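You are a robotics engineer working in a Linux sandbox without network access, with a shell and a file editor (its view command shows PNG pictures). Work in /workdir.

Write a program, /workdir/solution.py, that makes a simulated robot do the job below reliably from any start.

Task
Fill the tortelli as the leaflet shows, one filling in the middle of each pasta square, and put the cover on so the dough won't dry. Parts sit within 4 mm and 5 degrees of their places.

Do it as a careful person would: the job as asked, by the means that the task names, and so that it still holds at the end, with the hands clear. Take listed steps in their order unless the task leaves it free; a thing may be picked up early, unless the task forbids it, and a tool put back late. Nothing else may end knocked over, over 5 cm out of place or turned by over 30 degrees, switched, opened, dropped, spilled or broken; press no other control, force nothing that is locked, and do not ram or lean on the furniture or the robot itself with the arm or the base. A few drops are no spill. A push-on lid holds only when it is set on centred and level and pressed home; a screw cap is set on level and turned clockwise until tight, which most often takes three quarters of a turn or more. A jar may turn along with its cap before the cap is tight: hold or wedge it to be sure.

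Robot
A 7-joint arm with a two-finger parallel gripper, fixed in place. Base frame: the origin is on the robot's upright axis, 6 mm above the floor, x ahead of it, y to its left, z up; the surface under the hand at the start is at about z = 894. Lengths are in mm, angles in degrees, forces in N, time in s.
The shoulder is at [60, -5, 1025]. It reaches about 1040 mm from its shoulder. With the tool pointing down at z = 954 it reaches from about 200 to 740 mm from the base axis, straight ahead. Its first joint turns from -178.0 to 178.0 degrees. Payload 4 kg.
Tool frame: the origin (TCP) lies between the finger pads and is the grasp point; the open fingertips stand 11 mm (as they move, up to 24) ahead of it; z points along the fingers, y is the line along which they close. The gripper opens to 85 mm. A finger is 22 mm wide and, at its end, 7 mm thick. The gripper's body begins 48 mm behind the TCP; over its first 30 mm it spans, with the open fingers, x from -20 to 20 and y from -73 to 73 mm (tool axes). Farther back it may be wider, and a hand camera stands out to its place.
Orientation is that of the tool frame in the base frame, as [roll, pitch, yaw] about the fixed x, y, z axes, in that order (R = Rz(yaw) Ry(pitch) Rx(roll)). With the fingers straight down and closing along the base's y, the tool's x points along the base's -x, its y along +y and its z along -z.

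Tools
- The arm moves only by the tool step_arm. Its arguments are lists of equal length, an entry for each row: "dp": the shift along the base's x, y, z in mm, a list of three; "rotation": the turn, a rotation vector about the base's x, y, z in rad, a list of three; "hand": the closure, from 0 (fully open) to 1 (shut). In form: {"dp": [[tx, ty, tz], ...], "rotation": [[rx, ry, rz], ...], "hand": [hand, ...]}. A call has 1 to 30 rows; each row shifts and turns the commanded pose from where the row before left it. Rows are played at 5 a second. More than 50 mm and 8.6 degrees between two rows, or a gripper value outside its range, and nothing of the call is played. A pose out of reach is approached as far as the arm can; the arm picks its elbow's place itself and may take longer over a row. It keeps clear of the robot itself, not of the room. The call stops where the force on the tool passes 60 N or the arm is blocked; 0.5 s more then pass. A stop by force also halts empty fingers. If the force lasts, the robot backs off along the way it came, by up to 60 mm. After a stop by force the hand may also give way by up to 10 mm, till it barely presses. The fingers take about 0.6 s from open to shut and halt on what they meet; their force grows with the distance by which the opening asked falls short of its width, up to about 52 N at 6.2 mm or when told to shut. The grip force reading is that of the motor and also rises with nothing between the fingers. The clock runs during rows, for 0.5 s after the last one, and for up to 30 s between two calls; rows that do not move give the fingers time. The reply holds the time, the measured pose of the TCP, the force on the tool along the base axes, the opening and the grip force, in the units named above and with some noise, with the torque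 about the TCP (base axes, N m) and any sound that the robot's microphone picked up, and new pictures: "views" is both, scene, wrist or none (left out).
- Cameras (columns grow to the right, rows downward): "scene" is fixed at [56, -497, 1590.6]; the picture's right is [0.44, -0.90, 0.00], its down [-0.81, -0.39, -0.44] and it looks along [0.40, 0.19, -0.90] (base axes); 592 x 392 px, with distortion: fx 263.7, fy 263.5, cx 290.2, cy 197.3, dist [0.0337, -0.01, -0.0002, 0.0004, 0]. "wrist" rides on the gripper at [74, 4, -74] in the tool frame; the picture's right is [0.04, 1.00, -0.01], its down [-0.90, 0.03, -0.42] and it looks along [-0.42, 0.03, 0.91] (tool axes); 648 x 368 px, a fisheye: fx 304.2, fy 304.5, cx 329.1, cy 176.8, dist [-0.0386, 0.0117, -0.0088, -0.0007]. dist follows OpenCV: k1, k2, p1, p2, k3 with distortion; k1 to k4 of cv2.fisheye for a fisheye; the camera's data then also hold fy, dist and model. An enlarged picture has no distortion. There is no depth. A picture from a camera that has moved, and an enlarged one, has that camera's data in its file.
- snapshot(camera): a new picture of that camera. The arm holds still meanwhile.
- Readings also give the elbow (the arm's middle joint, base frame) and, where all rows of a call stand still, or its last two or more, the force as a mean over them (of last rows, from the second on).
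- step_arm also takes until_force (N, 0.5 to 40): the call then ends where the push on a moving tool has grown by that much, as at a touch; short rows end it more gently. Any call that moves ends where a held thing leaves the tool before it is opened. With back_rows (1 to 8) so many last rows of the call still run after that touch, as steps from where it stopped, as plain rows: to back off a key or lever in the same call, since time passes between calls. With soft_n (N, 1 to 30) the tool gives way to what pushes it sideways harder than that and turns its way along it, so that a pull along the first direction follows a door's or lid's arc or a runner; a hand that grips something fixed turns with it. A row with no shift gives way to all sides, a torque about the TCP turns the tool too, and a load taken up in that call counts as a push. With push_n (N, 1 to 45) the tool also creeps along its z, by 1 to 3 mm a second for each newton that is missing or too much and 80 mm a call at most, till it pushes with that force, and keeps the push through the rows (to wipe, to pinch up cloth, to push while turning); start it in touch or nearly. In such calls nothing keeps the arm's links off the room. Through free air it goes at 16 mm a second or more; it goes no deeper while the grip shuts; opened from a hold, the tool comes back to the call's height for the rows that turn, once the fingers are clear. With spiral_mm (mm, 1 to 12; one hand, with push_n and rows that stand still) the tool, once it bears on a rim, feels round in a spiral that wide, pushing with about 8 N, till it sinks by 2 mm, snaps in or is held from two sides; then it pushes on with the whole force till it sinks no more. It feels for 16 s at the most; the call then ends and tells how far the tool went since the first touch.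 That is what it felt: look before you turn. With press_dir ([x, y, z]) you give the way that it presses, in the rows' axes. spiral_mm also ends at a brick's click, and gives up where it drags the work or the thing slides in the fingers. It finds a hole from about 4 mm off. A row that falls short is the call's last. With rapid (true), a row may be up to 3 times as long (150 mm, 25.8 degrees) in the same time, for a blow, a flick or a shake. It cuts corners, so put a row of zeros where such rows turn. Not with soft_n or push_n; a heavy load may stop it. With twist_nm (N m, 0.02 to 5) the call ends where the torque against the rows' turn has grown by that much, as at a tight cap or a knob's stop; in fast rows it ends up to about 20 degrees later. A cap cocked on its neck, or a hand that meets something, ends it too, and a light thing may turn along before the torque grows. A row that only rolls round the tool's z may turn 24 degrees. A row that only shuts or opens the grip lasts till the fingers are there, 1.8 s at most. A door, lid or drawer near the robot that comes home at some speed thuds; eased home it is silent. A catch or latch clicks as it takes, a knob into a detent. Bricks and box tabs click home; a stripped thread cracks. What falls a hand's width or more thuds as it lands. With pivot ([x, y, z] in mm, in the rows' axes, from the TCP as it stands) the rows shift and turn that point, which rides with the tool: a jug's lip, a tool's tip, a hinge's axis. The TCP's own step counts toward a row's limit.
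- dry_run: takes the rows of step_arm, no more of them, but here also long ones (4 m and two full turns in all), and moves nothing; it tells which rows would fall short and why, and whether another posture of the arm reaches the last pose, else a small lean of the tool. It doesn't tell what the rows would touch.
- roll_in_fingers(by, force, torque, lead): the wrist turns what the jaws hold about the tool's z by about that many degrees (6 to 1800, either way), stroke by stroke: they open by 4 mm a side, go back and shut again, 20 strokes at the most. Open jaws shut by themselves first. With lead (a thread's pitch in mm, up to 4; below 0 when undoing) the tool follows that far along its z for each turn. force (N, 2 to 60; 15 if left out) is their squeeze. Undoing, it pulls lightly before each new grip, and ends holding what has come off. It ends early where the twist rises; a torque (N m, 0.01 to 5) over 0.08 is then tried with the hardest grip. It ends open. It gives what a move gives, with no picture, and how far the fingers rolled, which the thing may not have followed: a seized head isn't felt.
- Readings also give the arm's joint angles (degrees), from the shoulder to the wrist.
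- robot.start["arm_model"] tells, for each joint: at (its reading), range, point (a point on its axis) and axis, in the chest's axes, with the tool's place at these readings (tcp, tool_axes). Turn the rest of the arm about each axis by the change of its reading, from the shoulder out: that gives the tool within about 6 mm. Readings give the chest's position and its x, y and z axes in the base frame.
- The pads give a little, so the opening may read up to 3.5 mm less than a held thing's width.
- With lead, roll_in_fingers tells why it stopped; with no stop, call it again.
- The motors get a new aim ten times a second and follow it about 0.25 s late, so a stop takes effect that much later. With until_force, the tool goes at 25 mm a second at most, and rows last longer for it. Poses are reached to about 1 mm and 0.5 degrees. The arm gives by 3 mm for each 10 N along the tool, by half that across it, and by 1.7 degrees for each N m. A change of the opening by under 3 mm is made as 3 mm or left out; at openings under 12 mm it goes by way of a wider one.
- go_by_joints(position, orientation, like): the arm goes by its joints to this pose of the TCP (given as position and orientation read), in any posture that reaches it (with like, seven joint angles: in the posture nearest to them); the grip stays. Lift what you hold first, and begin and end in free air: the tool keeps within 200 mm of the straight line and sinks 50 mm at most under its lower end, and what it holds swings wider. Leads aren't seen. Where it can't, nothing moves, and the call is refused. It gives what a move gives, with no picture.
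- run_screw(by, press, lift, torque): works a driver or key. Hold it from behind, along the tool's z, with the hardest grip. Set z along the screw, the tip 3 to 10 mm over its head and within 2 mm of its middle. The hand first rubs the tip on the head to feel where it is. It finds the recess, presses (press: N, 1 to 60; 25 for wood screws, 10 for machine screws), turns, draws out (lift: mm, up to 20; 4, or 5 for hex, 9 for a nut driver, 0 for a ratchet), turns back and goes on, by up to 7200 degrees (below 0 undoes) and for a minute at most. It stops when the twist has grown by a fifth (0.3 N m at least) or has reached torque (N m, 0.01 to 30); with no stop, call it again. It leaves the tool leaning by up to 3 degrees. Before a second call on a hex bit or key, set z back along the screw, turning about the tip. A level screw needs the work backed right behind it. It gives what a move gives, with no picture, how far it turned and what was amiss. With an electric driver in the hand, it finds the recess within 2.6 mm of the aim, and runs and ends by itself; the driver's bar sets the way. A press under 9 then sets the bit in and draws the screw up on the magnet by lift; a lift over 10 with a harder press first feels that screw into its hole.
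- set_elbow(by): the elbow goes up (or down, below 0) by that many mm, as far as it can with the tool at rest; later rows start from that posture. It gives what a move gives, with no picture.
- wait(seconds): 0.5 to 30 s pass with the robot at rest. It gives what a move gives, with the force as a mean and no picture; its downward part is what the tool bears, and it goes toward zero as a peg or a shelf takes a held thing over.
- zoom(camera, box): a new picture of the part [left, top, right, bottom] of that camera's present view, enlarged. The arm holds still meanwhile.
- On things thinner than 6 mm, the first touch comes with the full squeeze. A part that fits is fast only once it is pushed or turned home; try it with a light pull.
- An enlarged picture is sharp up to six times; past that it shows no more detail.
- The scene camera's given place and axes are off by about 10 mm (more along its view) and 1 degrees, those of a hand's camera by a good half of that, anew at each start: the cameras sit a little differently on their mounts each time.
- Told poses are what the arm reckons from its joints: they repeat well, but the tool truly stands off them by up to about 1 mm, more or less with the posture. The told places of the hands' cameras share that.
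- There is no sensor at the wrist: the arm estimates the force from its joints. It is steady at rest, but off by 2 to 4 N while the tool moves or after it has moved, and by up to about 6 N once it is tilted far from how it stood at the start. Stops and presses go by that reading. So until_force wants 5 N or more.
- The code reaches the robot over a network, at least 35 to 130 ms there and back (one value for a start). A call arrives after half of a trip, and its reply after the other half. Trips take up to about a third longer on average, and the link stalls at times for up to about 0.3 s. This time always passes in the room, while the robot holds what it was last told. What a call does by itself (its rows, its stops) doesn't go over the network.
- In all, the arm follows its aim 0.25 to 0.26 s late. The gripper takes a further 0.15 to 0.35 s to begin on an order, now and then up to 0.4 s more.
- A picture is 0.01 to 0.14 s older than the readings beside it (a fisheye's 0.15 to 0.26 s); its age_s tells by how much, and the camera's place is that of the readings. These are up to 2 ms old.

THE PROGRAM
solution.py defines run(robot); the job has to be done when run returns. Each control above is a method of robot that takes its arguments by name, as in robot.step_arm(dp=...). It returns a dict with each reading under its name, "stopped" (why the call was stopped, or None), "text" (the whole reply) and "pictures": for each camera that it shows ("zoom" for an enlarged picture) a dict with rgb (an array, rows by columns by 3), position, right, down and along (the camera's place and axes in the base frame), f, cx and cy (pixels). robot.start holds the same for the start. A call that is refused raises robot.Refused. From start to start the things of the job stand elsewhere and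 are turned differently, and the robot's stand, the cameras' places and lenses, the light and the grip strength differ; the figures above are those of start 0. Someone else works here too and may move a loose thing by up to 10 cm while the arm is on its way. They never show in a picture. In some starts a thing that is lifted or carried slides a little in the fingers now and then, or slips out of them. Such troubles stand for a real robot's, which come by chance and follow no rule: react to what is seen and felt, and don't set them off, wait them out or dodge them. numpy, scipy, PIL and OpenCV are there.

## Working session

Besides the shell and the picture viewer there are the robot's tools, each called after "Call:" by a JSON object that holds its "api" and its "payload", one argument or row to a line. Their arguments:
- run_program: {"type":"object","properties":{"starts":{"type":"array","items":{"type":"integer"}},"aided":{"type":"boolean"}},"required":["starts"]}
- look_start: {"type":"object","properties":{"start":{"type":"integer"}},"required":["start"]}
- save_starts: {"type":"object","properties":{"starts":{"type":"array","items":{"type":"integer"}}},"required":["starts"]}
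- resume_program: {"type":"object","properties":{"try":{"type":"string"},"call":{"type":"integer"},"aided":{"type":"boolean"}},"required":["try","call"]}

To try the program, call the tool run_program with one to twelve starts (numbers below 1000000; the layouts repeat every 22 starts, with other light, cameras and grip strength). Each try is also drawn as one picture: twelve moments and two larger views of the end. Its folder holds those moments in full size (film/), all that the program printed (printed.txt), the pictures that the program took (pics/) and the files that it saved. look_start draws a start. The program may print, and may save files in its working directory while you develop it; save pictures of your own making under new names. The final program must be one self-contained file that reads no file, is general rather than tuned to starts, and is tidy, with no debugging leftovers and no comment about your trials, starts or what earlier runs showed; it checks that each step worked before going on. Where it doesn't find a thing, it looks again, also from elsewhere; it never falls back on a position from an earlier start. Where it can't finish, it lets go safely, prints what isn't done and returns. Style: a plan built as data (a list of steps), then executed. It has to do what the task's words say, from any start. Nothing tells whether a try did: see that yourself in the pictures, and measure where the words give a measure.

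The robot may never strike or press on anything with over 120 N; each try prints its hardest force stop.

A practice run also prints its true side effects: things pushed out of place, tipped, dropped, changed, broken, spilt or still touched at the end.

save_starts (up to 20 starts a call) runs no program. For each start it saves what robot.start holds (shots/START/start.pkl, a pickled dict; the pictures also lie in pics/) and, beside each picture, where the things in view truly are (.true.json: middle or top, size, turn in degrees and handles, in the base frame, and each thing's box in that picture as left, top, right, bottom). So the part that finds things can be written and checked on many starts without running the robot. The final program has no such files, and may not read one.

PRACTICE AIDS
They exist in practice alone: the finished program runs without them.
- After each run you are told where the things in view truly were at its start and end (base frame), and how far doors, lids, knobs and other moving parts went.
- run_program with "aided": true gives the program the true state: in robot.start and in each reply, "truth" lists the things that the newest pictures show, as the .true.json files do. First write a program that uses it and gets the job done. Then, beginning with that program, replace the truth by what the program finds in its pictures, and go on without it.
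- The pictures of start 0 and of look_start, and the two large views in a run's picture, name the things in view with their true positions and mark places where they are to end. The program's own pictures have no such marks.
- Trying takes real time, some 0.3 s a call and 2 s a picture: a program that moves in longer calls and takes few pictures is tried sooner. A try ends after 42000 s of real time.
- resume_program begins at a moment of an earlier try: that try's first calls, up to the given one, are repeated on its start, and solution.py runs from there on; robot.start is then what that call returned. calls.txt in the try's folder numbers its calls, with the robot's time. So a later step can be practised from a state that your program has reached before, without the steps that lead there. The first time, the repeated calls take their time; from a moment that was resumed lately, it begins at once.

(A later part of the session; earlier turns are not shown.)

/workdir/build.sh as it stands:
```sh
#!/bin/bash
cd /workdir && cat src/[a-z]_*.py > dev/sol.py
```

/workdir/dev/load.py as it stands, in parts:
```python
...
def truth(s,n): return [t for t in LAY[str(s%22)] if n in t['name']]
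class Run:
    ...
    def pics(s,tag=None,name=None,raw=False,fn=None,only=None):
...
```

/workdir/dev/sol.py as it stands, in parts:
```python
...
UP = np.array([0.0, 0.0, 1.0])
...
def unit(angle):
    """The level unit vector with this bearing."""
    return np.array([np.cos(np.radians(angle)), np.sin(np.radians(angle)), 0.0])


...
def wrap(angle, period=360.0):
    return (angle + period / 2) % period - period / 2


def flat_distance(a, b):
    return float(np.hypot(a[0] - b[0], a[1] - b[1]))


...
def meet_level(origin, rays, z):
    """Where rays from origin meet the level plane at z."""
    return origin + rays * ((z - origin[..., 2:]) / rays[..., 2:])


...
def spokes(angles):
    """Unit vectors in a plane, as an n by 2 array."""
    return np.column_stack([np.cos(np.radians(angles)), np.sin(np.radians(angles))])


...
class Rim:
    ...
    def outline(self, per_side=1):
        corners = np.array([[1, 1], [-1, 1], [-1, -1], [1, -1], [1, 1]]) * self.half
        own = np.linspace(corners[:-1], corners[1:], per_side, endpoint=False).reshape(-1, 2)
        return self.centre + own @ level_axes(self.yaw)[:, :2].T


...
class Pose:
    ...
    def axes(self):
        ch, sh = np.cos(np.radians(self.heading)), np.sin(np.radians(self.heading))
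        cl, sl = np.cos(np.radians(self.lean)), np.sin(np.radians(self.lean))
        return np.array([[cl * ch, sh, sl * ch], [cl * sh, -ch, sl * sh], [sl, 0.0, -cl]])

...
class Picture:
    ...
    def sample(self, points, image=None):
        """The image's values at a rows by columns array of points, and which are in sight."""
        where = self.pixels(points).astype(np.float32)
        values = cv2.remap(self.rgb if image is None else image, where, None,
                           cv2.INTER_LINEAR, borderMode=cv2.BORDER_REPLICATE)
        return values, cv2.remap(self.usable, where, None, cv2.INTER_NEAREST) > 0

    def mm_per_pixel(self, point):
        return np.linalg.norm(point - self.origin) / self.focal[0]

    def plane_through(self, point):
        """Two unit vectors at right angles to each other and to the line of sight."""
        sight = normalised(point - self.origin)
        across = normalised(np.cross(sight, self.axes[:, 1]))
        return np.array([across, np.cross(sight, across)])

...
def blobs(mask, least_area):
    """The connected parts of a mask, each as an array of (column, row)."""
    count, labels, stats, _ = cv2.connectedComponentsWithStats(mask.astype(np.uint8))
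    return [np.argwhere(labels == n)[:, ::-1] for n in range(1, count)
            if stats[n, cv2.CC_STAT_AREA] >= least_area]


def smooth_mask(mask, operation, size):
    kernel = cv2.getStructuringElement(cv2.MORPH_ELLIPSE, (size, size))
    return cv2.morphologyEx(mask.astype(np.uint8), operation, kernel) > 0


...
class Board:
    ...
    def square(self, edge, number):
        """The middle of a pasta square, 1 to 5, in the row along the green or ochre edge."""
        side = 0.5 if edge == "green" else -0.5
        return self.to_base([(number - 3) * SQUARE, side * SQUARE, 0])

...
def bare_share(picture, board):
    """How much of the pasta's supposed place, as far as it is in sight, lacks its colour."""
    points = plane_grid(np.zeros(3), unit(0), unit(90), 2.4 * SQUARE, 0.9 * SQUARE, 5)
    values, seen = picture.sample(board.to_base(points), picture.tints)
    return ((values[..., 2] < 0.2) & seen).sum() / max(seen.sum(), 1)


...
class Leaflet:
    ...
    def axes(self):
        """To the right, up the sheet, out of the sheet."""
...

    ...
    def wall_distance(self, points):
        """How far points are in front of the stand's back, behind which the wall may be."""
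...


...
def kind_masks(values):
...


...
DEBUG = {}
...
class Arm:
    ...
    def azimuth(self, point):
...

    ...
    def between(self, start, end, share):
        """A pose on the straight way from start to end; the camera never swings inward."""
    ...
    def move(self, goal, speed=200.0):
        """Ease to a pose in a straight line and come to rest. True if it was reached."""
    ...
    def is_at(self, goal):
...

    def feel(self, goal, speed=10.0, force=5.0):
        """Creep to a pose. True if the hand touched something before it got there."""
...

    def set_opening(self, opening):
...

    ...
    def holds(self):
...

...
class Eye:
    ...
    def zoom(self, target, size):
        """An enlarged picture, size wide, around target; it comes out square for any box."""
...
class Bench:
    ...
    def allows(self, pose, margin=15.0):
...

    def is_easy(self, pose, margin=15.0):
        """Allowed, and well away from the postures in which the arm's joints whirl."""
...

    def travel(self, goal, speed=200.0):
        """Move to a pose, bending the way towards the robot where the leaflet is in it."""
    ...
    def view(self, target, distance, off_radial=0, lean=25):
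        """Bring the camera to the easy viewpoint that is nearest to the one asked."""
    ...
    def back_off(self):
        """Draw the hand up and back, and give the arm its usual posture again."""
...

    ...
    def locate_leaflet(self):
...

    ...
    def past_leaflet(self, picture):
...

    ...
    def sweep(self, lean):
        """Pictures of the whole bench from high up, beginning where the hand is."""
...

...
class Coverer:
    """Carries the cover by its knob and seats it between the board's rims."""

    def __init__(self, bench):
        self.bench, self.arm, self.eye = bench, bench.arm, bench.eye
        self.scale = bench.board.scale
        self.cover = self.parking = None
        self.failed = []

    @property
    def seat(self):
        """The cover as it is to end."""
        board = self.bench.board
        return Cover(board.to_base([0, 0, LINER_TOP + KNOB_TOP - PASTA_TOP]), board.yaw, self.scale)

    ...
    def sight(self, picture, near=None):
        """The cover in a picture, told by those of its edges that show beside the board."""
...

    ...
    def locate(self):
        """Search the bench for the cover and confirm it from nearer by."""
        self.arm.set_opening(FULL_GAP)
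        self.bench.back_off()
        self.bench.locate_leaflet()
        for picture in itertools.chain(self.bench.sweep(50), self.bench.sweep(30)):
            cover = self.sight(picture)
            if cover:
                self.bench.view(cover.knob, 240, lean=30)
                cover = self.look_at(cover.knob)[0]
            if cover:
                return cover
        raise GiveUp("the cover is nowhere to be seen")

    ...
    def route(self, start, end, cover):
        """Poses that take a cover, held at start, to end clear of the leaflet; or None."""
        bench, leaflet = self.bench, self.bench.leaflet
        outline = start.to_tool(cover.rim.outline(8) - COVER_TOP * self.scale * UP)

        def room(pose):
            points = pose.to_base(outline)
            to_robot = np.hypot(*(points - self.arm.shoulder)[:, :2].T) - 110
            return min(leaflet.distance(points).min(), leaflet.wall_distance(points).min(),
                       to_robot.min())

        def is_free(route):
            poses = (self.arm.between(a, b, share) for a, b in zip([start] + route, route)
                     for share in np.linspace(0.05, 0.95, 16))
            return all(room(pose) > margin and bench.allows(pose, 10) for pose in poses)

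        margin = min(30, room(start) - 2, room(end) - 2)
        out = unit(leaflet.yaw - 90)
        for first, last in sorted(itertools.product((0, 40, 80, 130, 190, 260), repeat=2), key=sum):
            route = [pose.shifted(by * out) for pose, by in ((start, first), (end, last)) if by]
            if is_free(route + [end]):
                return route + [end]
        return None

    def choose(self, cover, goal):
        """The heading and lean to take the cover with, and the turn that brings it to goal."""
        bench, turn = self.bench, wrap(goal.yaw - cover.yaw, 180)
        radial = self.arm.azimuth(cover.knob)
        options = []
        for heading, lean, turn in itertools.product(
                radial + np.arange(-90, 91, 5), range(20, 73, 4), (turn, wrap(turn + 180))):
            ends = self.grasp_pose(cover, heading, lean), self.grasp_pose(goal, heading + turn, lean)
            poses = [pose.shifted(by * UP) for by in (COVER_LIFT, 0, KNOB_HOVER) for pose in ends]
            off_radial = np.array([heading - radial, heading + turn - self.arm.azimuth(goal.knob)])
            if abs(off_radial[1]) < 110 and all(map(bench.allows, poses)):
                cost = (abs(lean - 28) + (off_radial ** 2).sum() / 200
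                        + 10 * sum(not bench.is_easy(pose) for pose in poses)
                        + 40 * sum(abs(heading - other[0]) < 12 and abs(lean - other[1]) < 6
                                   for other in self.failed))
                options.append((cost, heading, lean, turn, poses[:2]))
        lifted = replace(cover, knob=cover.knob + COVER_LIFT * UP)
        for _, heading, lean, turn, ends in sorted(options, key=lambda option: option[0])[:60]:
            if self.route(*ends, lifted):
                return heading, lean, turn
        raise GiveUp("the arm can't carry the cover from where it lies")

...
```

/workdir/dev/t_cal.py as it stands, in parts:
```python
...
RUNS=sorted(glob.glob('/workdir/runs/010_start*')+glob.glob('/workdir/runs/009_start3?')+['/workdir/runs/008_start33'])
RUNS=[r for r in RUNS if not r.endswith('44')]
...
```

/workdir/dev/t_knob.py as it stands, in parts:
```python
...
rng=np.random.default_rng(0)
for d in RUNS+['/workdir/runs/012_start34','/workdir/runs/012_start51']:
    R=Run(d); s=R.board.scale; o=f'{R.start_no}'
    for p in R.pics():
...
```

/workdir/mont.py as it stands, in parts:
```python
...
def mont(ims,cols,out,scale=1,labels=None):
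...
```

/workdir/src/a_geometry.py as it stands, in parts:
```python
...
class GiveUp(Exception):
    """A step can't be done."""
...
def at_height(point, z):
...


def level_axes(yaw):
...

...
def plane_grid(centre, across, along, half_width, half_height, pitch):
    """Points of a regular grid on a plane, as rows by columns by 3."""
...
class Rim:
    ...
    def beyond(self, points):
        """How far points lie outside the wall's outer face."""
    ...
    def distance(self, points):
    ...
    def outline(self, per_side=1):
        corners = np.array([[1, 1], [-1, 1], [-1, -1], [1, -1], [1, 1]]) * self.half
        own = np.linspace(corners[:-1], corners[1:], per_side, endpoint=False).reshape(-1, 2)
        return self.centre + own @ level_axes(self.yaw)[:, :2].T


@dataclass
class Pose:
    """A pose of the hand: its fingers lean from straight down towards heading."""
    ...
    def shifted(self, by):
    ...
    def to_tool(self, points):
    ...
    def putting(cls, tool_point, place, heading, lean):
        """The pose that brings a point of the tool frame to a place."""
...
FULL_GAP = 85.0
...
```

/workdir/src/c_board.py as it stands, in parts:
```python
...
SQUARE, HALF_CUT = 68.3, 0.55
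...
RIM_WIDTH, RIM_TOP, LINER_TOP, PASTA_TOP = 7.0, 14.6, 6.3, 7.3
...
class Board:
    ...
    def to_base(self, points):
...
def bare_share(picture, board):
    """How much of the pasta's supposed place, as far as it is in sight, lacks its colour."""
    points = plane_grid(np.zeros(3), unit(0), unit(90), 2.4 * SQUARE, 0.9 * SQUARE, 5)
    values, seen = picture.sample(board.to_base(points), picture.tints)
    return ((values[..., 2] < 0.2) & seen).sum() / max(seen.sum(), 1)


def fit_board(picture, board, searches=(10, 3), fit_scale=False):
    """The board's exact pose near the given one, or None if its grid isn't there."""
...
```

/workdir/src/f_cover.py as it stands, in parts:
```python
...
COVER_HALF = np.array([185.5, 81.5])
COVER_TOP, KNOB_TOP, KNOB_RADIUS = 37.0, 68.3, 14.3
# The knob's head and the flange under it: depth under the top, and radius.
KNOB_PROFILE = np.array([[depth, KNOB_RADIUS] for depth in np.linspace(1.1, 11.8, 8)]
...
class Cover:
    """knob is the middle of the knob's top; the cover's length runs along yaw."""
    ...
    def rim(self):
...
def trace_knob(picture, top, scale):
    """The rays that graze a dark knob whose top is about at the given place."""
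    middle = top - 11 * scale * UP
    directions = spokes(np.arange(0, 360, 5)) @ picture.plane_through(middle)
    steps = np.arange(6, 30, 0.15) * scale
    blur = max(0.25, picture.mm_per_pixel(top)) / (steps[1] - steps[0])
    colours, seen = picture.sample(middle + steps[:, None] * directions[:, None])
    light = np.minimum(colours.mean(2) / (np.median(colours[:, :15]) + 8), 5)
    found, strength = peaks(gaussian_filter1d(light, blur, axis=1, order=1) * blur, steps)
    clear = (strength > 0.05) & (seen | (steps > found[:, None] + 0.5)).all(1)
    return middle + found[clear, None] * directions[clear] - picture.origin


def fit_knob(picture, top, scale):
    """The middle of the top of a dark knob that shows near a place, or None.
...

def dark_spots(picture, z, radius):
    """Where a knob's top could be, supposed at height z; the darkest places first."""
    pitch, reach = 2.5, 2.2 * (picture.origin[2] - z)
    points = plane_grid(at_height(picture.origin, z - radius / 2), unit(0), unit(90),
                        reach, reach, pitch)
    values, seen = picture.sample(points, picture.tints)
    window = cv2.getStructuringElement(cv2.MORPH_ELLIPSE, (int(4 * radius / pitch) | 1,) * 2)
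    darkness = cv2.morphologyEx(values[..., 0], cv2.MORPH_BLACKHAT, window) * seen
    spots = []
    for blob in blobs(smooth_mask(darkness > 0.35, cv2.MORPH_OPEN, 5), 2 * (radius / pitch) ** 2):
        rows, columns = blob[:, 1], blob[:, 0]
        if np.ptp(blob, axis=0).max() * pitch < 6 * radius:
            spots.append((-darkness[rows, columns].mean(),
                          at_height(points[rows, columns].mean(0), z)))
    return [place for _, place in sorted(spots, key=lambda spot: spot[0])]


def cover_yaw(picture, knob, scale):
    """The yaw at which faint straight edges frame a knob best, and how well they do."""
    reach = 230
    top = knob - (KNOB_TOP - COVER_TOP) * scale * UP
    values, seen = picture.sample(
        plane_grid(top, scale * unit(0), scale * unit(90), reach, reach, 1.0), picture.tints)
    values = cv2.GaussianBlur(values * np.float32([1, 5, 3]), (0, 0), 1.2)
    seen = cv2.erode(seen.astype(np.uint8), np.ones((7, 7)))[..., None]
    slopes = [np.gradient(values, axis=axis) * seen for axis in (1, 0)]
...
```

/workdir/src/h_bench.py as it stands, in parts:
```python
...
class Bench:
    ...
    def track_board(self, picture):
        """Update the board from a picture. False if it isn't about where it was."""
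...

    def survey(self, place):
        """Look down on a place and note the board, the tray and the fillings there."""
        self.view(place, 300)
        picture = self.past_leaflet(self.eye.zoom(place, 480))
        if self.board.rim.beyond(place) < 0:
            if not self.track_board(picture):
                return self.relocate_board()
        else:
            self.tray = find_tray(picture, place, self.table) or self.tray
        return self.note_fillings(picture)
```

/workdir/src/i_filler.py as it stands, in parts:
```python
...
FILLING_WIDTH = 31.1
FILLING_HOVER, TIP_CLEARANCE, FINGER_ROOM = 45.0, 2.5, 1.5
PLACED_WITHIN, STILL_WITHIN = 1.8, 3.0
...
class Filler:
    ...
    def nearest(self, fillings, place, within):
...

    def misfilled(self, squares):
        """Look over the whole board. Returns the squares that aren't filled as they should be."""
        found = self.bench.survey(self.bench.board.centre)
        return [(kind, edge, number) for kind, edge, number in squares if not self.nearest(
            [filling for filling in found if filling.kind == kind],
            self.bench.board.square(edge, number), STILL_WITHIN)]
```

```bash
cd /workdir && cp src/f_cover.py /tmp/f_cover.bak && python3 - <<'E'
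s=open('src/f_cover.py').read()
s=s.replace('''    light = np.minimum(colours.mean(2) / (np.median(colours[:, :15]) + 8), 5)
''','''    light = np.minimum(colours.mean(2) / (np.median(colours[:, :15]) + 8), 5) ** 1.6
''')
open('src/f_cover.py','w').write(s)
E
./build.sh; cd dev; python3 t_prof.py; python3 t_knob.py | cut -c1-330
```

```text
32
[ 1.09 11.82 14.35 24.35 12.34] 0.03796903006259367
[0.98158736 0.76517958 0.9132177 ]
33 |2.0 5.3,-5.3,-5.6 |4.3 18.1,-21.9,-25.4 |2.2 2.5,-3.7,-0.4 |1.0 -1.1,2.6,0.6 |1.1 -0.4,1.5,-0.2
34 |1.9 0.4,2.6,1.8 |0.6 -0.4,1.6,1.1 |0.6 0.3,0.8,2.4
36 |1.8 1.8,-0.4,1.0 |1.0 0.7,0.9,1.2 |0.7 0.3,0.4,0.2 |0.6 0.2,0.3,0.7
26 |1.6 -0.5,1.7,0.7 |1.5 0.6,-0.7,-0.1 |1.0 0.7,0.2,-0.1 |0.7 -0.3,0.3,-0.3 |0.6 -0.2,-0.1,-0.7
35 |1.5 1.1,0.5,1.7 |1.3 0.4,0.2,1.5 |1.0 0.2,-0.1,1.4 |0.6 -0.2,-0.2,0.4 |0.6 -0.1,-0.4,0.3
37 |2.0 2.0,-5.6,-5.4 |1.8 1.6,-1.9,-2.7 |0.7 -0.6,-0.3,-0.7 |0.6 0.2,-0.4,0.4
38 |1.8 2.9,-1.2,0.6 |1.8 4.7,-2.1,-1.9 |0.7 2.5,0.5,1.7 |0.6 0.8,-0.2,-0.1
39 |1.6 0.4,0.5,-1.3 |1.5 0.0,0.4,-0.8 |0.6 -1.9,-0.3,0.5 |0.6 -0.8,-0.1,0.4
40 |1.9 0.9,-1.9,-1.7 |1.7 1.8,-0.8,-1.0 |0.6 -0.4,-0.1,0.3 |0.6 -0.6,-0.2,1.3
41 |1.6 -0.7,3.0,4.0 |1.5 -0.7,0.6,1.5 |0.7 -1.6,0.6,1.0 |0.6 -0.8,0.1,0.8
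42 |1.9 -1.0,2.5,2.3 |1.7 -0.5,0.7,0.8 |0.7 -0.6,0.5,1.5 |0.6 -0.1,0.7,-0.3
43 |1.9 0.2,-6.0,-4.5 |1.7 2.5,-4.7,-4.4 |1.0 0.3,-1.0,-0.0 |0.7 -0.7,-0.6,-0.0 |0.6 -1.1,-0.7,0.2
46 |1.9 1.9,0.3,0.0 |1.8 2.7,-1.0,-2.0 |0.6 0.1,0.4,0.6 |0.6 -0.1,0.2,-1.0
51 |2.0 3.2,-5.9,-7.9 |1.3 -1.1,-2.0,-3.8 |2.0 7.6,-7.3,-10.3 |0.7 -1.7,-0.7,-1.9 |0.6 -1.9,-0.8,-2.3
34 |1.7 0.6,2.5,1.4 |1.7 0.6,1.9,0.4 |1.7 0.6,1.6,0.2 |1.7 1.0,0.8,-0.1 |0.6 0.8,1.8,1.5 |0.5 0.4,1.6,0.3 |H0.3 -0.3,1.1,0.8 38/38 |0.5 0.2,1.2,-0.8 |0.5 2.1,1.3,1.8 |H0.4 0.5,-0.3,0.2 36/36 |0.5 0.9,0.5,0.5 |0.5 1.6,1.1,1.5 |H0.3 0.2,0.2,0.7 38/39 |0.5 0.1,0.7,0.2 |0.5 -0.3,0.6,-1.2 |H0.3 -0.0,0.7,0.5 39/40 |0.5 0.0,0.8,0.3 |0.
51 |2.0 3.4,-5.7,-7.1 |2.0 4.6,-7.2,-8.6 |1.3 -0.8,-1.5,-1.9 |2.0 3.1,-4.9,-6.2 |1.9 4.7,-7.7,-8.9 |0.5 -1.6,-0.8,-1.2 |0.5 -1.5,-0.6,-1.5 |H0.4 -0.5,-0.6,-2.2 31/36 |0.6 -1.7,-1.0,-2.3 |H0.4 -0.8,-0.0,-2.1 34/36
```

```bash
cd /workdir && sed -i 's/clear = (strength > 0.05) & (seen | /clear = (strength > 0.1) \& (seen | /' src/f_cover.py && ./build.sh && cd dev && cat > t_edges.py <<'E'
from t_cal import *
hs=np.arange(-16,10.01,0.25); ds=np.arange(15,80.01,0.5)
acc=np.zeros((2,len(ds),len(hs),4)); n=0
for d in RUNS+['/workdir/runs/012_start34']:
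    R=Run(d); s=R.board.scale
    for p in R.pics(name='zoom'):
        if p.n>245: break
        T=[t for t in p.truth or [] if 'cover' in t['name']]
        if not T: continue
        k=np.array(T[0]['centre'])+34.15*s*UP
        if not p.sample(k[None,None])[1].all() or (k-p.origin)@p.axes[:,2]<0 or p.mm_per_pixel(k)>1.15: continue
        f=fit_knob(p,k,s); f=meet_level(p.origin,f-p.origin,R.board.table+KNOB_TOP*s) if p.gap>60 else f
        y,sc=cover_yaw(p,f,s); n+=1
        for turn in (0,90,180,270):
            ha,hl=COVER_HALF[::-1 if turn%180 else 1]
            for i,dd in enumerate(ds):
                pts=f+s*((ha+hs)[None,:,None]*unit(y+turn)+np.linspace(-.8,.8,40)[:,None,None]*hl*unit(y+turn+90)-dd*UP)
                v,seen=p.sample(pts,p.tints)
                ok=seen.all(1)
                g=(np.clip(np.gradient(v*[1,5,3],axis=1)*4,-.06,.06)*ok[:,None,None]).mean(0)
                acc[turn//90%2,i,:,:3]+=g; acc[turn//90%2,i,:,3]+=np.linalg.norm(g,axis=1)
ims=[]
for j in range(2):
    for c in range(4):
        a=acc[j,...,c]/n/2; im=(128+a*4000) if c<3 else a*5000
        ims.append(cv2.resize(cv2.applyColorMap(np.clip(im,0,255).astype(np.uint8),cv2.COLORMAP_TURBO),None,fx=2.5,fy=3))
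    for lo,hi in((0,65),(65,131)):
        a=acc[j,lo:hi,:,3]; r,c=np.unravel_index(a.argmax(),a.shape); print(j,ds[lo+r],hs[c],(acc[j,lo+r,c]/n/2).round(4))
mont(ims,4,'/workdir/view/a.png',1,['']*8)
E
python3 t_edges.py
```

```text
0 27.5 -1.5 [0.0016 0.0301 0.0123 0.0473]
0 67.0 -3.0 [-0.0212 -0.0189 -0.0014  0.0345]
1 27.5 -0.5 [0.016  0.0374 0.005  0.056 ]
1 68.5 -1.75 [-0.031  -0.0057  0.0091  0.0529]
```

View /workdir/view/a.png

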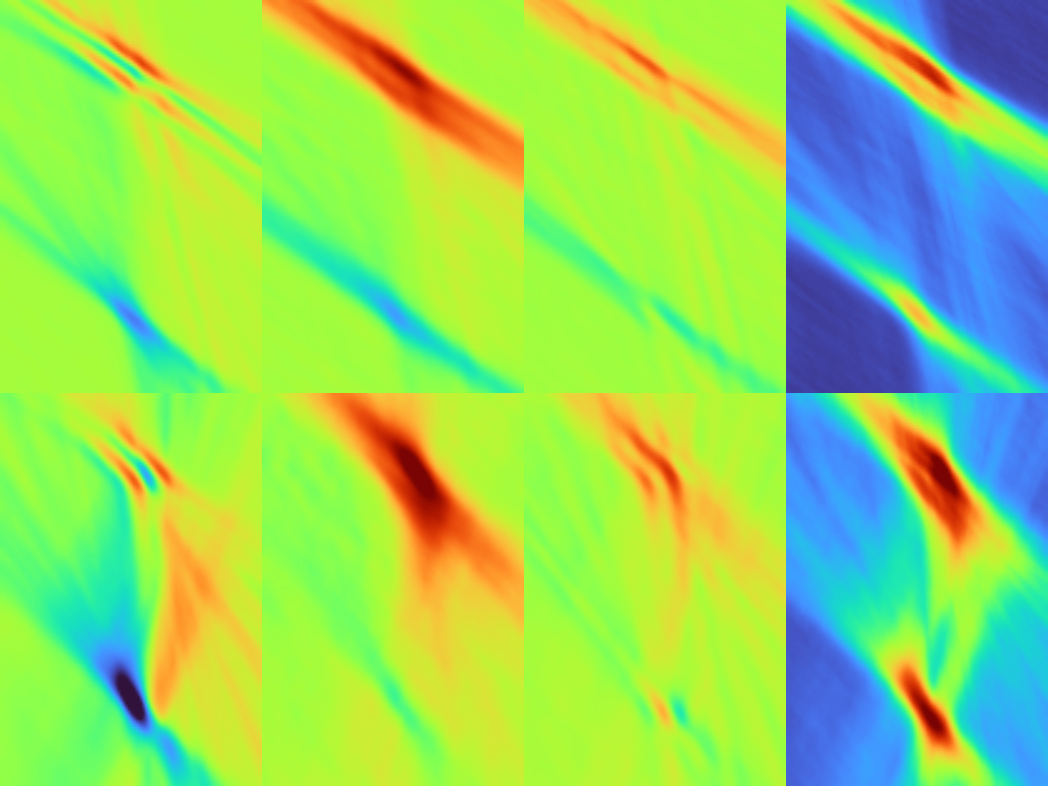

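```bash
cd /workdir && python3 - <<'E'
s=open('src/f_cover.py').read()
a=s.index('def cover_yaw')
open('/tmp/old_cover_yaw.py','w').write(s[a:])
s=s[:a]+'''def cover_edges(outward):
    """Points beside the cover's upper and lower edge, from its knob: pieces by points by 3."""
    pieces = []
    for (inset, depth), turn in itertools.product(COVER_EDGES, (0, 90, 180, 270)):
        across, along = COVER_HALF[::-1 if turn % 180 else 1]
        places = np.linspace(12 - along, along - 12, 6 * round(along / 18)).reshape(-1, 6, 1)
        pieces.append((across - inset + outward) * unit(turn) + places * unit(turn + 90)
                      - depth * UP)
    return np.concatenate(pieces)


def fit_cover(picture, knob, scale, yaws):
    """The cover whose faint edges frame a knob best, and how well they do."""
    values = picture.tints * np.float32([1, 5, 3])

    def framing(angles, width):
        blurred = cv2.GaussianBlur(values, (0, 0), 0.5 * width / picture.mm_per_pixel(knob))
        turns = Rotation.from_euler("xyz", angles, degrees=True).as_matrix()
        sides = scale * np.array([cover_edges(width), cover_edges(-width)])
        both, seen = picture.sample(knob + sides.reshape(-1, 3) @ turns.transpose(0, 2, 1), blurred)
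        shape = (len(angles), *sides.shape[:3], -1)
        steps = np.diff(both.reshape(shape), axis=1)[:, 0] * seen.reshape(shape).all(1)
        contrast = (np.clip(steps, -0.15, 0.15).mean(2) ** 2).sum(2)
        return np.tanh(contrast / 0.16 ** 2).sum(1) - 0.3 * np.hypot(*angles[:, :2].T)

    def refined(angles):
        for step, width in ((0.6, 3.0), (0.3, 2.0), (0.15, 1.5), (0.07, 1.5)):
            near = angles + step * np.array(list(itertools.product(range(-2, 3), repeat=3))) * [2, 1, 1]
            scores = framing(near, width)
            angles = near[scores.argmax()]
        return scores.max(), *angles

    rough = np.array(list(itertools.product((-3, 0, 3), np.arange(-4.5, 5, 1.5), yaws)))
    scores = framing(rough, 4.0)
    score, *tilt, yaw = max(map(refined, rough[np.argsort(-scores)[:4]]))
    DEBUG.update(tilt=np.round(tilt, 1), usual=np.median(scores))  # DEBUG
    return Cover(knob, float(yaw), scale), float(score)


'''
s=s.replace('COVER_TOP, KNOB_TOP, KNOB_RADIUS = 37.0, 68.3, 14.3\n','''COVER_TOP, KNOB_TOP, KNOB_RADIUS = 42.0, 68.3, 14.3
# Where the edges of the clear cover show: inside its outline, and under the knob's top.
COVER_EDGES = [(0.8, 27.5), (1.9, KNOB_TOP)]
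''')
open('src/f_cover.py','w').write(s)
E
./build.sh; cd dev; cat > t_cov.py <<'E'
from t_cal import *
def hide(p,R):
    b=R.board; o=replace(b.rim,half=b.rim.half+1).outline(8); p.hide(np.vstack([o,o-14*UP])); p.hide(R.leaflet.sheet)
for d in RUNS+['/workdir/runs/012_start34','/workdir/runs/012_start51']:
    R=Run(d); s=R.board.scale; o=f'{R.start_no}'; z=R.board.table+KNOB_TOP*s; F=[]
    for p in R.pics():
        if p.n>400 or (p.model=='fisheye' and p.origin[2]<1250): continue
        T=[t for t in p.truth or [] if 'cover' in t['name']]
        k=np.array(T[0]['centre'])+34.15*s*UP if T else None
        if p.model=='fisheye' and '012' not in d:
            for g in dark_spots(p,z,KNOB_RADIUS*s):
                if flat_distance(g,truth(R.start_no,'cover')[0]['centre'])<40: continue
                f=fit_knob(p,g,s)
                if f is not None:
                    u=p.usable.copy(); hide(p,R); sc=fit_cover(p,f,s,np.arange(0,180,1.5))[1]; p.usable=u; F.append(f"{sc:.0f}/{DEBUG['usual']:.0f}@{f[2]-z:.0f}")
        if not T or not p.sample(k[None,None])[1].all() or (k-p.origin)@p.axes[:,2]<0: continue
        if p.mm_per_pixel(k)>1.2 and '012' in d: continue
        f=fit_knob(p,k,s)
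        if p.gap>40: f=meet_level(p.origin,f-p.origin,z)
        hide(p,R); t=time.time()
        c,sc=fit_cover(p,f,s,np.arange(0,180,1.5) if p.mm_per_pixel(k)>.8 else T[0]['yaw']+np.arange(-8.3,9)); t=time.time()-t
        o+=f" |{'H' if p.gap<40 else ''}{p.mm_per_pixel(k):.1f} y{wrap(c.yaw-T[0]['yaw'],180):.2f} {sc:.0f}/{DEBUG['usual']:.0f}"+(f" t{DEBUG['tilt']}{T[0]['tilt']}" if abs(DEBUG['tilt']).max()>.5 or T[0]['tilt'] else '')
    print(o,' FALSE',*F)
print(t)
E
time python3 t_cov.py
```

```text
33 |2.0 y1.08 4/3 |4.3 y0.40 1/3 |2.2 y-0.12 3/3 |1.0 y0.62 21/3 |1.1 y0.18 16/4  FALSE 0/-1@82 1/-0@-38 -0/-1@71 1/-0@63 1/-0@64
34 |1.9 y0.38 14/4 |0.6 y0.27 41/23 |0.6 y0.03 44/22  FALSE 0/-1@5
36 |1.8 y0.98 5/3 |1.0 y0.60 22/3 |0.7 y0.62 27/16 |0.6 y0.67 27/16  FALSE 0/-1@-80 1/-0@113 0/-1@103 1/-1@108 1/-1@115 0/-1@91 0/-1@86 1/-1@98 0/-1@101 10/8@27 4/-1@92 11/0@20 16/14@-11 14/13@-62
26 |1.6 y-0.06 23/3 |1.5 y-0.42 29/2 |1.0 y-0.35 32/3 |0.7 y-0.42 37/23 |0.6 y-0.22 43/22  FALSE 1/-1@85 0/-1@68 1/-1@74 1/-1@74 5/-1@41 0/-1@-34 4/-1@77
35 |1.5 y0.27 6/2 |1.3 y0.13 22/2 |1.0 y0.13 27/2 |0.6 y0.07 35/18 |0.6 y0.05 35/19  FALSE 0/-1@75 1/-1@70 2/1@106 1/-1@106 1/-0@110
37 |2.0 y-0.15 13/5 |1.8 y0.52 17/4 |0.7 y-0.35 22/14 t[0.1 1.3]0 |0.6 y0.54 27/14  FALSE 0/-1@69 1/-0@59 0/-1@91
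38 |1.8 y-0.21 16/4 |1.8 y-0.42 21/4 |0.7 y0.10 37/22 |0.6 y0.07 36/19  FALSE 1/-1@93 0/-1@77 1/-1@84 1/-1@-30 0/-1@99 0/-1@-90
39 |1.6 y0.15 13/1 |1.5 y0.30 16/1 |0.6 y0.02 27/18 |0.6 y0.07 34/16  FALSE 1/-0@45 0/-1@77 1/-1@70
40 |1.9 y-0.40 12/4 |1.7 y-0.47 15/4 t[-0.8 -0.3]0 |0.6 y-0.26 28/17 t[0.6 0. ]0 |0.6 y-0.17 29/15  FALSE 1/0@22 1/-0@46 0/-1@44
41 |1.6 y-0.21 21/4 |1.5 y-0.28 22/3 |0.7 y-0.20 33/23 |0.6 y-0.45 39/20  FALSE 1/-1@34 1/-1@50 1/-1@28
42 |1.9 y-0.60 12/3 t[-0.6 -1. ]0 |1.7 y-0.30 23/3 t[-0.6 -0.4]0 |0.7 y-0.15 39/20 |0.6 y-0.15 40/21  FALSE 0/-1@-118 2/-1@78 0/-1@56 0/-1@62 0/-1@64 7/1@92 0/-1@91
43 |1.9 y-0.38 13/5 |1.7 y-0.08 15/4 |1.0 y-0.08 23/5 |0.7 y-0.23 32/21 |0.6 y-0.38 36/18  FALSE 0/-1@63 0/-1@36
46 |1.9 y0.90 9/3 t[-0.4  0.6]0 |1.8 y0.45 11/3 |0.6 y0.55 24/18 |0.6 y0.55 28/14  FALSE 0/-1@-46 0/-1@120 0/-1@96 9/0@125 0/-1@102 2/-1@113 0/-1@118 1/-1@110
51 |2.0 y-0.35 9/2 |1.3 y-0.13 5/-0 |2.0 y-0.42 8/1 |0.7 y-0.09 23/15 |0.6 y0.55 18/10  FALSE 0/-1@79
34 |0.6 y0.13 45/22 |0.5 y0.20 34/17 |H0.3 y0.25 16/8 |0.5 y0.10 32/17 |0.5 y0.12 33/17 |H0.4 y-0.37 13/6 t[ 1.8 -1.9]3 |0.5 y0.19 34/17 |0.5 y0.10 34/17 |H0.3 y0.25 13/8 |0.5 y-0.02 34/17 |0.5 y0.00 31/17 |H0.3 y0.25 15/8 |0.5 y0.34 34/17 |0.5 y0.25 34/17 |H0.3 y0.33 12/8 t[-0.6 -0.1]0 |0.5 y-0.32 34/17 |0.5 y-0.20 32/17 |H0.4 y-0.03 13/7 t[ 1.2 -1.6]2 |0.6 y0.35 34/17 |0.5 y0.45 34/17 |H0.4 y-0.04 12/7 t[ 1.9 -2.4]3 |0.6 y-0.42 34/17 |0.5 y-0.35 35/18 |H0.3 y0.23 16/8 t[-0.6 -0.1]1 |0.5 y-0.20 36/18 |0.5 y-0.12 34/17 |H0.3 y0.20 17/7 t[-0.3 -0.2]1 |0.5 y-0.35 34/17 |0.5 y-0.47 34/17 |H0.3 y0.32 15/8 |0.5 y0.13 34/17  FALSE
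51 |0.5 y0.75 15/9 |0.5 y0.31 6/2 |H0.4 y-0.67 4/3 t[-2.4 -1.1]3 |0.6 y0.36 5/2 |H0.4 y0.07 4/3 t[-1.4 -0. ]2  FALSE
0.1933302879333496
real	0m42.115s
user	0m40.584s
sys	0m2.695s
```

```bash
cd /workdir && python3 - <<'E'
s=open('src/f_cover.py').read()
a=s.index('def dark_spots'); b=s.index('def cover_edges')
s=s[:a]+'''def find_knobs(picture, lowest, scale):
    """The tops of the black knobs in a picture that are at about this height or a little over."""
    radius, pitch, reach = KNOB_RADIUS * scale, 2.5, 2.2 * (picture.origin[2] - lowest)
    points = plane_grid(at_height(picture.origin, lowest - radius / 2), unit(0), unit(90),
                        reach, reach, pitch)
    values, seen = picture.sample(points, picture.tints)
    window = cv2.getStructuringElement(cv2.MORPH_ELLIPSE, (int(4 * radius / pitch) | 1,) * 2)
    darkness = cv2.morphologyEx(values[..., 0], cv2.MORPH_BLACKHAT, window)
    black = seen & (darkness > 0.35) & ~kind_masks(values)["spinach"]
    tops = []
    for blob in blobs(smooth_mask(black, cv2.MORPH_OPEN, 5), 2 * (radius / pitch) ** 2):
        if np.ptp(blob, axis=0).max() * pitch < 6 * radius:
            middle = points[blob[:, 1], blob[:, 0]].mean(0)
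            top = fit_knob(picture, at_height(middle, lowest), scale)
            if top is not None and -30 < top[2] - lowest < 55:
                tops.append(top)
    return sorted(tops, key=lambda top: abs(top[2] - lowest))


'''+s[b:]
a=s.index('def fit_cover')
s=s[:a]+'''def fit_cover(picture, knob, scale, expected_yaw=None):
    """The cover, level or a little tilted, whose faint edges frame a knob best; and how well."""
    values = picture.tints * np.float32([1, 5, 3])
    if expected_yaw is None:
        yaws, expected, doubt = np.arange(0, 180, 1.5), np.zeros(3), [0.3, 0.3, 0]
    else:
        yaws, expected, doubt = expected_yaw + np.arange(-12, 13), [0, 0, expected_yaw], 0.3

    def framing(angles, width):
        blurred = cv2.GaussianBlur(values, (0, 0), 0.5 * width / picture.mm_per_pixel(knob))
        turns = Rotation.from_euler("xyz", angles, degrees=True).inv().as_matrix()
        sides = scale * np.array([cover_edges(width), cover_edges(-width)])
        both, seen = picture.sample(knob + sides.reshape(-1, 3) @ turns, blurred)
        shape = (len(angles), *sides.shape[:3], -1)
        steps = np.diff(both.reshape(shape), axis=1)[:, 0] * seen.reshape(shape).all(1)
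        contrast = np.linalg.norm(np.clip(steps, -0.15, 0.15).mean(2), axis=2)
        return (np.tanh((contrast / 0.16) ** 2).sum(1)
                - np.linalg.norm((angles - expected) * doubt, axis=1))

    def refined(angles):
        around = np.array(list(itertools.product(range(-2, 3), repeat=3))) * [2, 1, 1]
        for step, width in ((0.6, 3.0), (0.3, 2.0), (0.15, 1.5), (0.07, 1.5)):
            scores = framing(angles + step * around, width)
            angles = angles + step * around[scores.argmax()]
        return scores.max(), angles[2], angles[0], angles[1]

    rough = np.array(list(itertools.product((-3, 0, 3), np.arange(-4.5, 5, 1.5), yaws)))
    rough_scores = np.concatenate([framing(part, 4.0) for part in np.split(rough, 21)])
    score, yaw, *tilt = max(map(refined, rough[np.argsort(-rough_scores)[:4]]))
    DEBUG.update(tilt=np.round(tilt, 1), score=round(score - np.median(rough_scores), 1))  # DEBUG
    return Cover(knob, float(yaw), scale), float(score - np.median(rough_scores))


'''
open('src/f_cover.py','w').write(s)

s=open('src/c_board.py').read()
s=s.replace('''    values, seen = picture.sample(board.to_base(points), picture.tints)
    return ((values[..., 2] < 0.2) & seen).sum() / max(seen.sum(), 1)
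''','''    values, seen = picture.sample(board.to_base(points), picture.tints)
    off_middles = np.hypot(wrap(points[..., 0], SQUARE), np.abs(points[..., 1]) - SQUARE / 2)
    seen &= off_middles > 27
    return ((values[..., 2] < 0.2) & seen).sum() / max(seen.sum(), 1)
''')
open('src/c_board.py','w').write(s)

s=open('src/a_geometry.py').read()
s=s.replace('''        return self.centre + own @ level_axes(self.yaw)[:, :2].T
''','''        return self.centre + own @ level_axes(self.yaw)[:, :2].T

    def gap_to(self, other):
        return float(min(self.beyond(other.outline(20)).min(), other.beyond(self.outline()).min()))
''')
open('src/a_geometry.py','w').write(s)
E
cat > src/j_coverer.py <<'E'
# ------------------------------------------------------ putting the cover on

PAD_MIDDLE, KNOB_GRIP_DEPTH = np.array([0.0, 0.0, 10.0]), 7.0
COVER_LIFT = 55.0
# Farther from its shoulder the arm lacks the strength to lift the cover.
LIFTING_REACH = 860.0


class Coverer:
    """Carries the cover by its knob and seats it between the board's rims."""

    def __init__(self, bench):
        self.bench, self.arm, self.eye = bench, bench.arm, bench.eye
        self.scale, self.reach = bench.board.scale, LIFTING_REACH
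        self.lowest = bench.table + KNOB_TOP * self.scale
        self.cover = self.parking = None
        self.aim_off = np.zeros(3)
        self.failed = []

    @property
    def seat(self):
        """The cover as it is to end."""
        board = self.bench.board
        return Cover(board.to_base([0, 0, LINER_TOP + KNOB_TOP - PASTA_TOP]), board.yaw, self.scale)

    def lies_clear(self):
        return self.cover.rim.gap_to(self.bench.board.rim) > 0

    def beside_board(self, picture):
        """Blank out the board and the leaflet, whose lines would pass for the cover's edges."""
        rim = self.bench.board.rim
        outline = replace(rim, half=rim.half + 1).outline(8)
        picture.hide(np.vstack([outline, outline - RIM_TOP * UP]))
        return self.bench.past_leaflet(picture)

    def knob_at_rest(self, picture, near):
        """The knob of a cover that has been put down; on the bench its height is known."""
        top = fit_knob(picture, near, self.scale)
        if top is not None and top[2] < self.lowest + 4:
            return meet_level(picture.origin, top - picture.origin, self.lowest)
        return top

    def identify(self, near):
        """The cover whose knob a new picture shows near a place, or None."""
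        picture = self.eye.zoom(near, 440)
        knob = self.knob_at_rest(picture, near)
        if knob is None:
            return None
        cover, framing = fit_cover(self.beside_board(picture), knob, self.scale)
        print('COVER', knob.round(1), round(cover.yaw, 1), DEBUG['tilt'], DEBUG['score'])  # DEBUG
        if self.bench.board.rim.beyond(knob) < -30:
            return cover if framing > 5 else replace(self.seat, knob=knob)
        return cover if framing > 9 else None

    def locate(self):
        """Search the bench for the cover."""
        bench = self.bench
        self.arm.set_opening(FULL_GAP)
        bench.back_off()
        bench.locate_leaflet()
        for picture in itertools.chain(bench.sweep(50), bench.sweep(30), bench.sweep(65)):
            for knob in find_knobs(picture, self.lowest, self.scale)[:3]:
                cover = self.identify(knob)
                if cover:
                    bench.view(cover.knob, 240, lean=30)
                    return self.identify(cover.knob) or cover
        raise GiveUp("the cover is nowhere to be seen")

    def grasp_pose(self, cover, heading, lean):
        return Pose.putting(PAD_MIDDLE, cover.knob - KNOB_GRIP_DEPTH * UP, heading, lean)

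    def room_around(self, outline):
        """The least distance from the cover's outline to the leaflet, the wall and the robot."""
        leaflet = self.bench.leaflet
        points = outline - COVER_TOP * self.scale * UP
        to_robot = np.hypot(*(points - self.arm.shoulder)[:, :2].T) - 110
        return np.min([leaflet.distance(points), leaflet.wall_distance(points), to_robot])

    def route(self, start, end, cover):
        """Poses that take a cover, held at start, to end clear of the leaflet; or None."""
        outline = start.to_tool(cover.rim.outline(8))
        margin = min(30, *(self.room_around(pose.to_base(outline)) - 2 for pose in (start, end)))

        def is_free(route):
            poses = (self.arm.between(a, b, share) for a, b in zip([start] + route, route)
                     for share in np.linspace(0.05, 0.95, 16))
            return all(self.room_around(pose.to_base(outline)) > margin
                       and self.bench.allows(pose, 10) for pose in poses)

        out = unit(self.bench.leaflet.yaw - 90)
        for first, last in sorted(itertools.product((0, 40, 80, 130, 190, 260), repeat=2), key=sum):
            route = [pose.shifted(by * out) for pose, by in ((start, first), (end, last)) if by]
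            if is_free(route + [end]):
                return route + [end]
        return None

    def choose(self, cover, goal):
        """The heading and lean to take the cover with, and the turn that brings it to goal."""
        bench, turn = self.bench, wrap(goal.yaw - cover.yaw, 180)
        radial = self.arm.azimuth(cover.knob)
        options = []
        for heading, lean, turn in itertools.product(
                radial + np.arange(-90, 91, 5), range(20, 77, 4), (turn, wrap(turn + 180))):
            ends = self.grasp_pose(cover, heading, lean), self.grasp_pose(goal, heading + turn, lean)
            poses = [pose.shifted(by * UP) for by in (COVER_LIFT, 0) for pose in ends]
            off_radial = np.array([heading - radial, heading + turn - self.arm.azimuth(goal.knob)])
            if abs(off_radial[1]) < 110 and all(map(bench.allows, poses)):
                cost = (abs(lean - 28) + (off_radial ** 2).sum() / 200
                        + 10 * sum(not bench.is_easy(pose) for pose in poses)
                        + 40 * sum(abs(heading - other[0]) < 12 and abs(lean - other[1]) < 6
                                   for other in self.failed))
                options.append((cost, heading, lean, turn, poses[:2]))
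        lifted = replace(cover, knob=cover.knob + COVER_LIFT * UP)
        for _, heading, lean, turn, ends in sorted(options, key=lambda option: option[0])[:60]:
            if self.route(*ends, lifted):
                return heading, lean, turn
        raise GiveUp("the arm can't move the cover from where it lies")

    def pick(self, goal):
        """Grip the cover's knob. Returns the pose that brings the cover to goal, or None."""
        arm, expected = self.arm, self.cover
        heading, lean, turn = self.choose(expected, goal)
        print('KNOB', round(heading - self.arm.azimuth(expected.knob)), lean, round(turn))  # DEBUG
        arm.opening = FULL_GAP
        if not self.bench.travel(self.grasp_pose(expected, heading, lean).shifted(COVER_LIFT * UP)):
            self.failed.append((heading, lean))
            self.bench.back_off()
            return None
        knob = self.knob_at_rest(self.eye.zoom(expected.knob, 150), expected.knob)
        print('HOVER', None if knob is None else (knob - expected.knob).round(1))  # DEBUG
        if knob is None or flat_distance(knob, expected.knob) > 6:
            self.cover = None
            return None
        self.cover = replace(expected, knob=knob)
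        pose = self.grasp_pose(self.cover, heading, lean)
        arm.move(pose.shifted(28 * UP), 120)
        arm.opening = 55
        arm.feel(pose, 25, 8)
        if arm.is_at(pose):
            arm.set_opening(0)
        if arm.opening == 0 and arm.holds():
            in_hand = arm.pose.to_tool(knob) * [1, 0, 1]
            self.cover.knob = arm.pose.to_base(in_hand)
            return Pose.putting(in_hand, goal.knob, arm.pose.heading + turn, arm.pose.lean)
        self.failed.append((heading, lean))
        self.release()
        self.cover = None
        return None

    def carry(self, end):
        """Lift the gripped cover and bring it over the place where it is to be set down."""
        arm, grip, cover = self.arm, self.arm.pose, self.cover
        end = end.shifted(COVER_LIFT * UP)
        rise = max(self.seat.knob[2] + COVER_LIFT - cover.knob[2], 0)
        arrived = arm.move(grip.shifted(rise * UP), 80)
        if arm.holds() and not arrived:
            self.reach = flat_distance(cover.knob, arm.shoulder) - 30
        if arrived and flat_distance(arm.pose.at, end.at) > 1:
            route = self.route(arm.pose, end, replace(cover, knob=cover.knob + rise * UP))
            arrived = bool(route) and all(arm.move(pose, 130) for pose in route)
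        self.cover = Cover(arm.pose.to_base(grip.to_tool(cover.knob)),
                           cover.yaw + arm.pose.heading - grip.heading, self.scale)
        return arrived and arm.holds()

    def release(self):
        self.arm.set_opening(55)
        self.arm.opening = FULL_GAP
        self.arm.rise(COVER_LIFT)
E
echo
```

```text
(no output)
```

```bash
cd /workdir && python3 - <<'E'
s=open('src/j_coverer.py').read()
a=s.index('    def carry(self')
s=s[:a]+'''    def haul(self, pose, speed=130):
        """Move with the cover in the hand. False if the arm falls short or loses it."""
        arm, before = self.arm, self.arm.pose
        arrived = arm.move(pose, speed)
        self.cover = Cover(arm.pose.to_base(before.to_tool(self.cover.knob)),
                           self.cover.yaw + arm.pose.heading - before.heading, self.scale)
        return arrived and arm.holds()

    def lift(self):
        lifted = self.haul(self.arm.pose.shifted(COVER_LIFT * UP), 80)
        if self.arm.holds() and not lifted:
            self.reach -= 40
        return lifted

    def carry(self, end):
        """Bring the lifted cover over the pose that is to set it down."""
        route = self.route(self.arm.pose, end.shifted(COVER_LIFT * UP), self.cover)
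        return bool(route) and all(map(self.haul, route))

    def lower(self, pose):
        """Lower the held cover until it bears. Returns how far short of pose that is."""
        arm = self.arm
        if arm.pose.at[2] > pose.at[2] + 25:
            arm.feel(pose.shifted(20 * UP), 25, 8)
        for _ in range(2):
            if arm.pose.at[2] > pose.at[2] + 1.5:
                arm.feel(pose.shifted(-4 * UP), 10, 6)
                print('DOWN', (arm.pose.at - pose.at).round(1), round(wrap(arm.pose.heading - pose.heading), 2))  # DEBUG
        return arm.pose.at[2] - pose.at[2]

    def release(self):
        self.arm.set_opening(55)
        self.arm.opening = FULL_GAP
        self.arm.rise(COVER_LIFT)

    def put_down(self, end):
        """Put the cover down, if it is still in the hand, at end or as near as it gets."""
        arm = self.arm
        if arm.holds() and flat_distance(arm.pose.at, end.at) > 10:
            self.carry(end)
        if arm.holds():
            self.lower(replace(arm.pose, at=at_height(arm.pose.at, end.at[2])))
        self.release()
        self.cover = None

    def nearer_place(self):
        """Where the cover can be slid to, by the shortest way, to be within lifting reach."""
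        cover, board = self.cover, self.bench.board.rim

        def room(shift):
            rim = replace(cover, knob=cover.knob + shift).rim
            return np.array([rim.gap_to(board), self.room_around(rim.outline(8))])

        needed = np.minimum([15, 25], room(0) - 2)
        inward = self.arm.azimuth(cover.knob) + 180
        for length, turn in itertools.product(range(20, 330, 10), sorted(range(-70, 71, 5), key=abs)):
            shift = length * unit(inward + turn)
            if (flat_distance(cover.knob + shift, self.arm.shoulder) < self.reach - 20 and all(
                    (room(share * shift) > needed).all() for share in np.linspace(0.1, 1, 10))):
                return replace(cover, knob=cover.knob + shift)
        raise GiveUp("the cover lies too far away")

    def draw_near(self):
        end = self.pick(self.nearer_place())
        if end:
            self.arm.rise(2)
            self.arm.feel(end.shifted(2 * UP), 25, 12)
            self.put_down(replace(end, at=at_height(self.arm.pose.at, end.at[2])))

    def sees_board(self, picture):
        """Is the board still in its place? Glare on the cover may hide its grid."""
        return self.bench.track_board(picture) or bare_share(picture, self.bench.board) < 0.08

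    def line_up(self):
        """Bring the held cover over its seat by sight. Returns the pose that seats it, or None."""
        arm = self.arm
        for _ in range(4):
            picture = self.eye.zoom(self.cover.knob, 400)
            knob = fit_knob(picture, self.cover.knob, self.scale)
            print('HAND', None if knob is None else (knob - self.cover.knob).round(1), end=' ')  # DEBUG
            knob = self.cover.knob if knob is None else knob
            picture.hide(knob + 18 * spokes(np.arange(0, 360, 45)) @ np.eye(2, 3))
            if not self.sees_board(picture):
                print('NO BOARD', DEBUG.get('fit'))  # DEBUG
                return None
            was = self.cover.yaw  # DEBUG
            self.cover = fit_cover(self.beside_board(picture), knob, self.scale, self.cover.yaw)[0]
            turn = wrap(self.seat.yaw - self.cover.yaw, 180)
            pose = Pose.putting(arm.pose.to_tool(knob), self.seat.knob, arm.pose.heading + turn,
                                arm.pose.lean)
            print(round(self.cover.yaw - was, 2), DEBUG['tilt'], DEBUG['score'], DEBUG['fit'], 'fix', (pose.at - arm.pose.at).round(1), round(turn, 2))  # DEBUG
            if abs(turn) < 0.6 and flat_distance(pose.at, arm.pose.at) < 2.5:
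                break
            if not self.haul(replace(pose, at=at_height(pose.at, arm.pose.at[2])), 60):
                return None
        return pose

    def lower_into_seat(self):
        """False, with the cover up again, if it can't be brought down to the board's rims."""
        pose = self.line_up()
        over = self.arm.pose
        if pose and self.lower(pose) < 14 and self.arm.holds():
            return True
        self.arm.move(over, 80)
        return False

    def is_seated(self):
        """Sight the knob from two sides: it stands higher where the cover lies on a rim."""
        planes, offsets = [], []
        for lean in (55, 5):
            self.bench.view(self.seat.knob, 220, lean=lean)
            picture = self.eye.zoom(self.seat.knob, 380)
            knob = fit_knob(picture, self.seat.knob, self.scale)
            if knob is None or not self.sees_board(picture):
                self.cover = None
                raise Setback
            planes.append(picture.plane_through(knob))
            offsets.append(planes[-1] @ (knob - self.seat.knob))
            print('SIGHT', round(self.arm.pose.lean), (knob - self.seat.knob).round(1), DEBUG['fit'])  # DEBUG
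        offset = np.linalg.lstsq(np.vstack(planes), np.hstack(offsets), rcond=None)[0]
        print('SEAT', offset.round(1))  # DEBUG
        self.cover = replace(self.seat, knob=self.seat.knob + offset)
        return offset[2] < 2.0 and np.hypot(*offset[:2]) < 3.8

    def clear_board(self):
        """One go at getting the cover off the board. True once it is seen lying beside it."""
        if self.parking is None:
            return True
        self.cover = self.cover or self.locate()
        if self.lies_clear():
            return True
        end = self.pick(self.parking)
        if end:
            grip = self.arm.pose
            self.put_down(end if self.lift() else grip)
        return False

    def put_on(self):
        """One go at covering the board. True if the cover is then seen in its seat."""
        self.cover = self.cover or self.locate()
        if flat_distance(self.cover.knob, self.arm.shoulder) > self.reach:
            self.draw_near()
            return False
        if self.lies_clear():
            self.parking = self.cover
        end = self.pick(self.seat)
        if end is None:
            return False
        grip = self.arm.pose
        if not (self.lift() and self.carry(end) and self.lower_into_seat()):
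            self.put_down(grip)
            raise Setback
        self.release()
        return self.is_seated()


'''
s=s.replace("        self.aim_off = np.zeros(3)\n","").replace("gap_to(self.bench.board.rim) > 0","gap_to(self.bench.board.rim) > -RIM_WIDTH")
open('src/j_coverer.py','w').write(s)

s=open('src/i_filler.py').read()
s=s.replace("45.0, 2.5, 1.5","45.0, 1.5, 1.5")
a=s.index('    def misfilled')
s=s[:a]+'''    def misfilled(self, squares):
        """Look over the board, half by half. Returns the squares that aren't as they should be."""
        bench = self.bench
        self.arm.opening = FULL_GAP
        for end in (-1, 1):
            found = bench.survey(bench.board.to_base([end * SQUARE, 0, 0]), 250)
            squares = [(kind, edge, number) for kind, edge, number in squares
                       if (number - 3) * end < 0 or not self.nearest(
                           [filling for filling in found if filling.kind == kind],
                           bench.board.square(edge, number), STILL_WITHIN)]
        print('MISFILLED', squares)  # DEBUG
        return squares


'''
open('src/i_filler.py','w').write(s)
s=open('src/h_bench.py').read()
s=s.replace('''    def survey(self, place):''','''    def survey(self, place, distance=300):''').replace('''        self.view(place, 300)
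        picture = self.past_leaflet(self.eye.zoom(place, 480))''','''        self.view(place, distance)
        picture = self.past_leaflet(self.eye.zoom(place, 1.6 * distance))''')
open('src/h_bench.py','w').write(s)
E
grep -n "def check_fillings" -A8 src/k_plan.py
```

```text
23:    def check_fillings():
24-        wrong = filler.misfilled([step.arguments for step in fills if step.done])
25-        for step in fills:
26-            step.done = step.done and step.arguments not in wrong
27-        return not wrong
28-
29-    return [Step("the board uncovered for filling", coverer.clear_board), *fills,
30-            Step("a last check of the fillings", check_fillings),
31-            Step("the cover on the board", coverer.put_on)]
```

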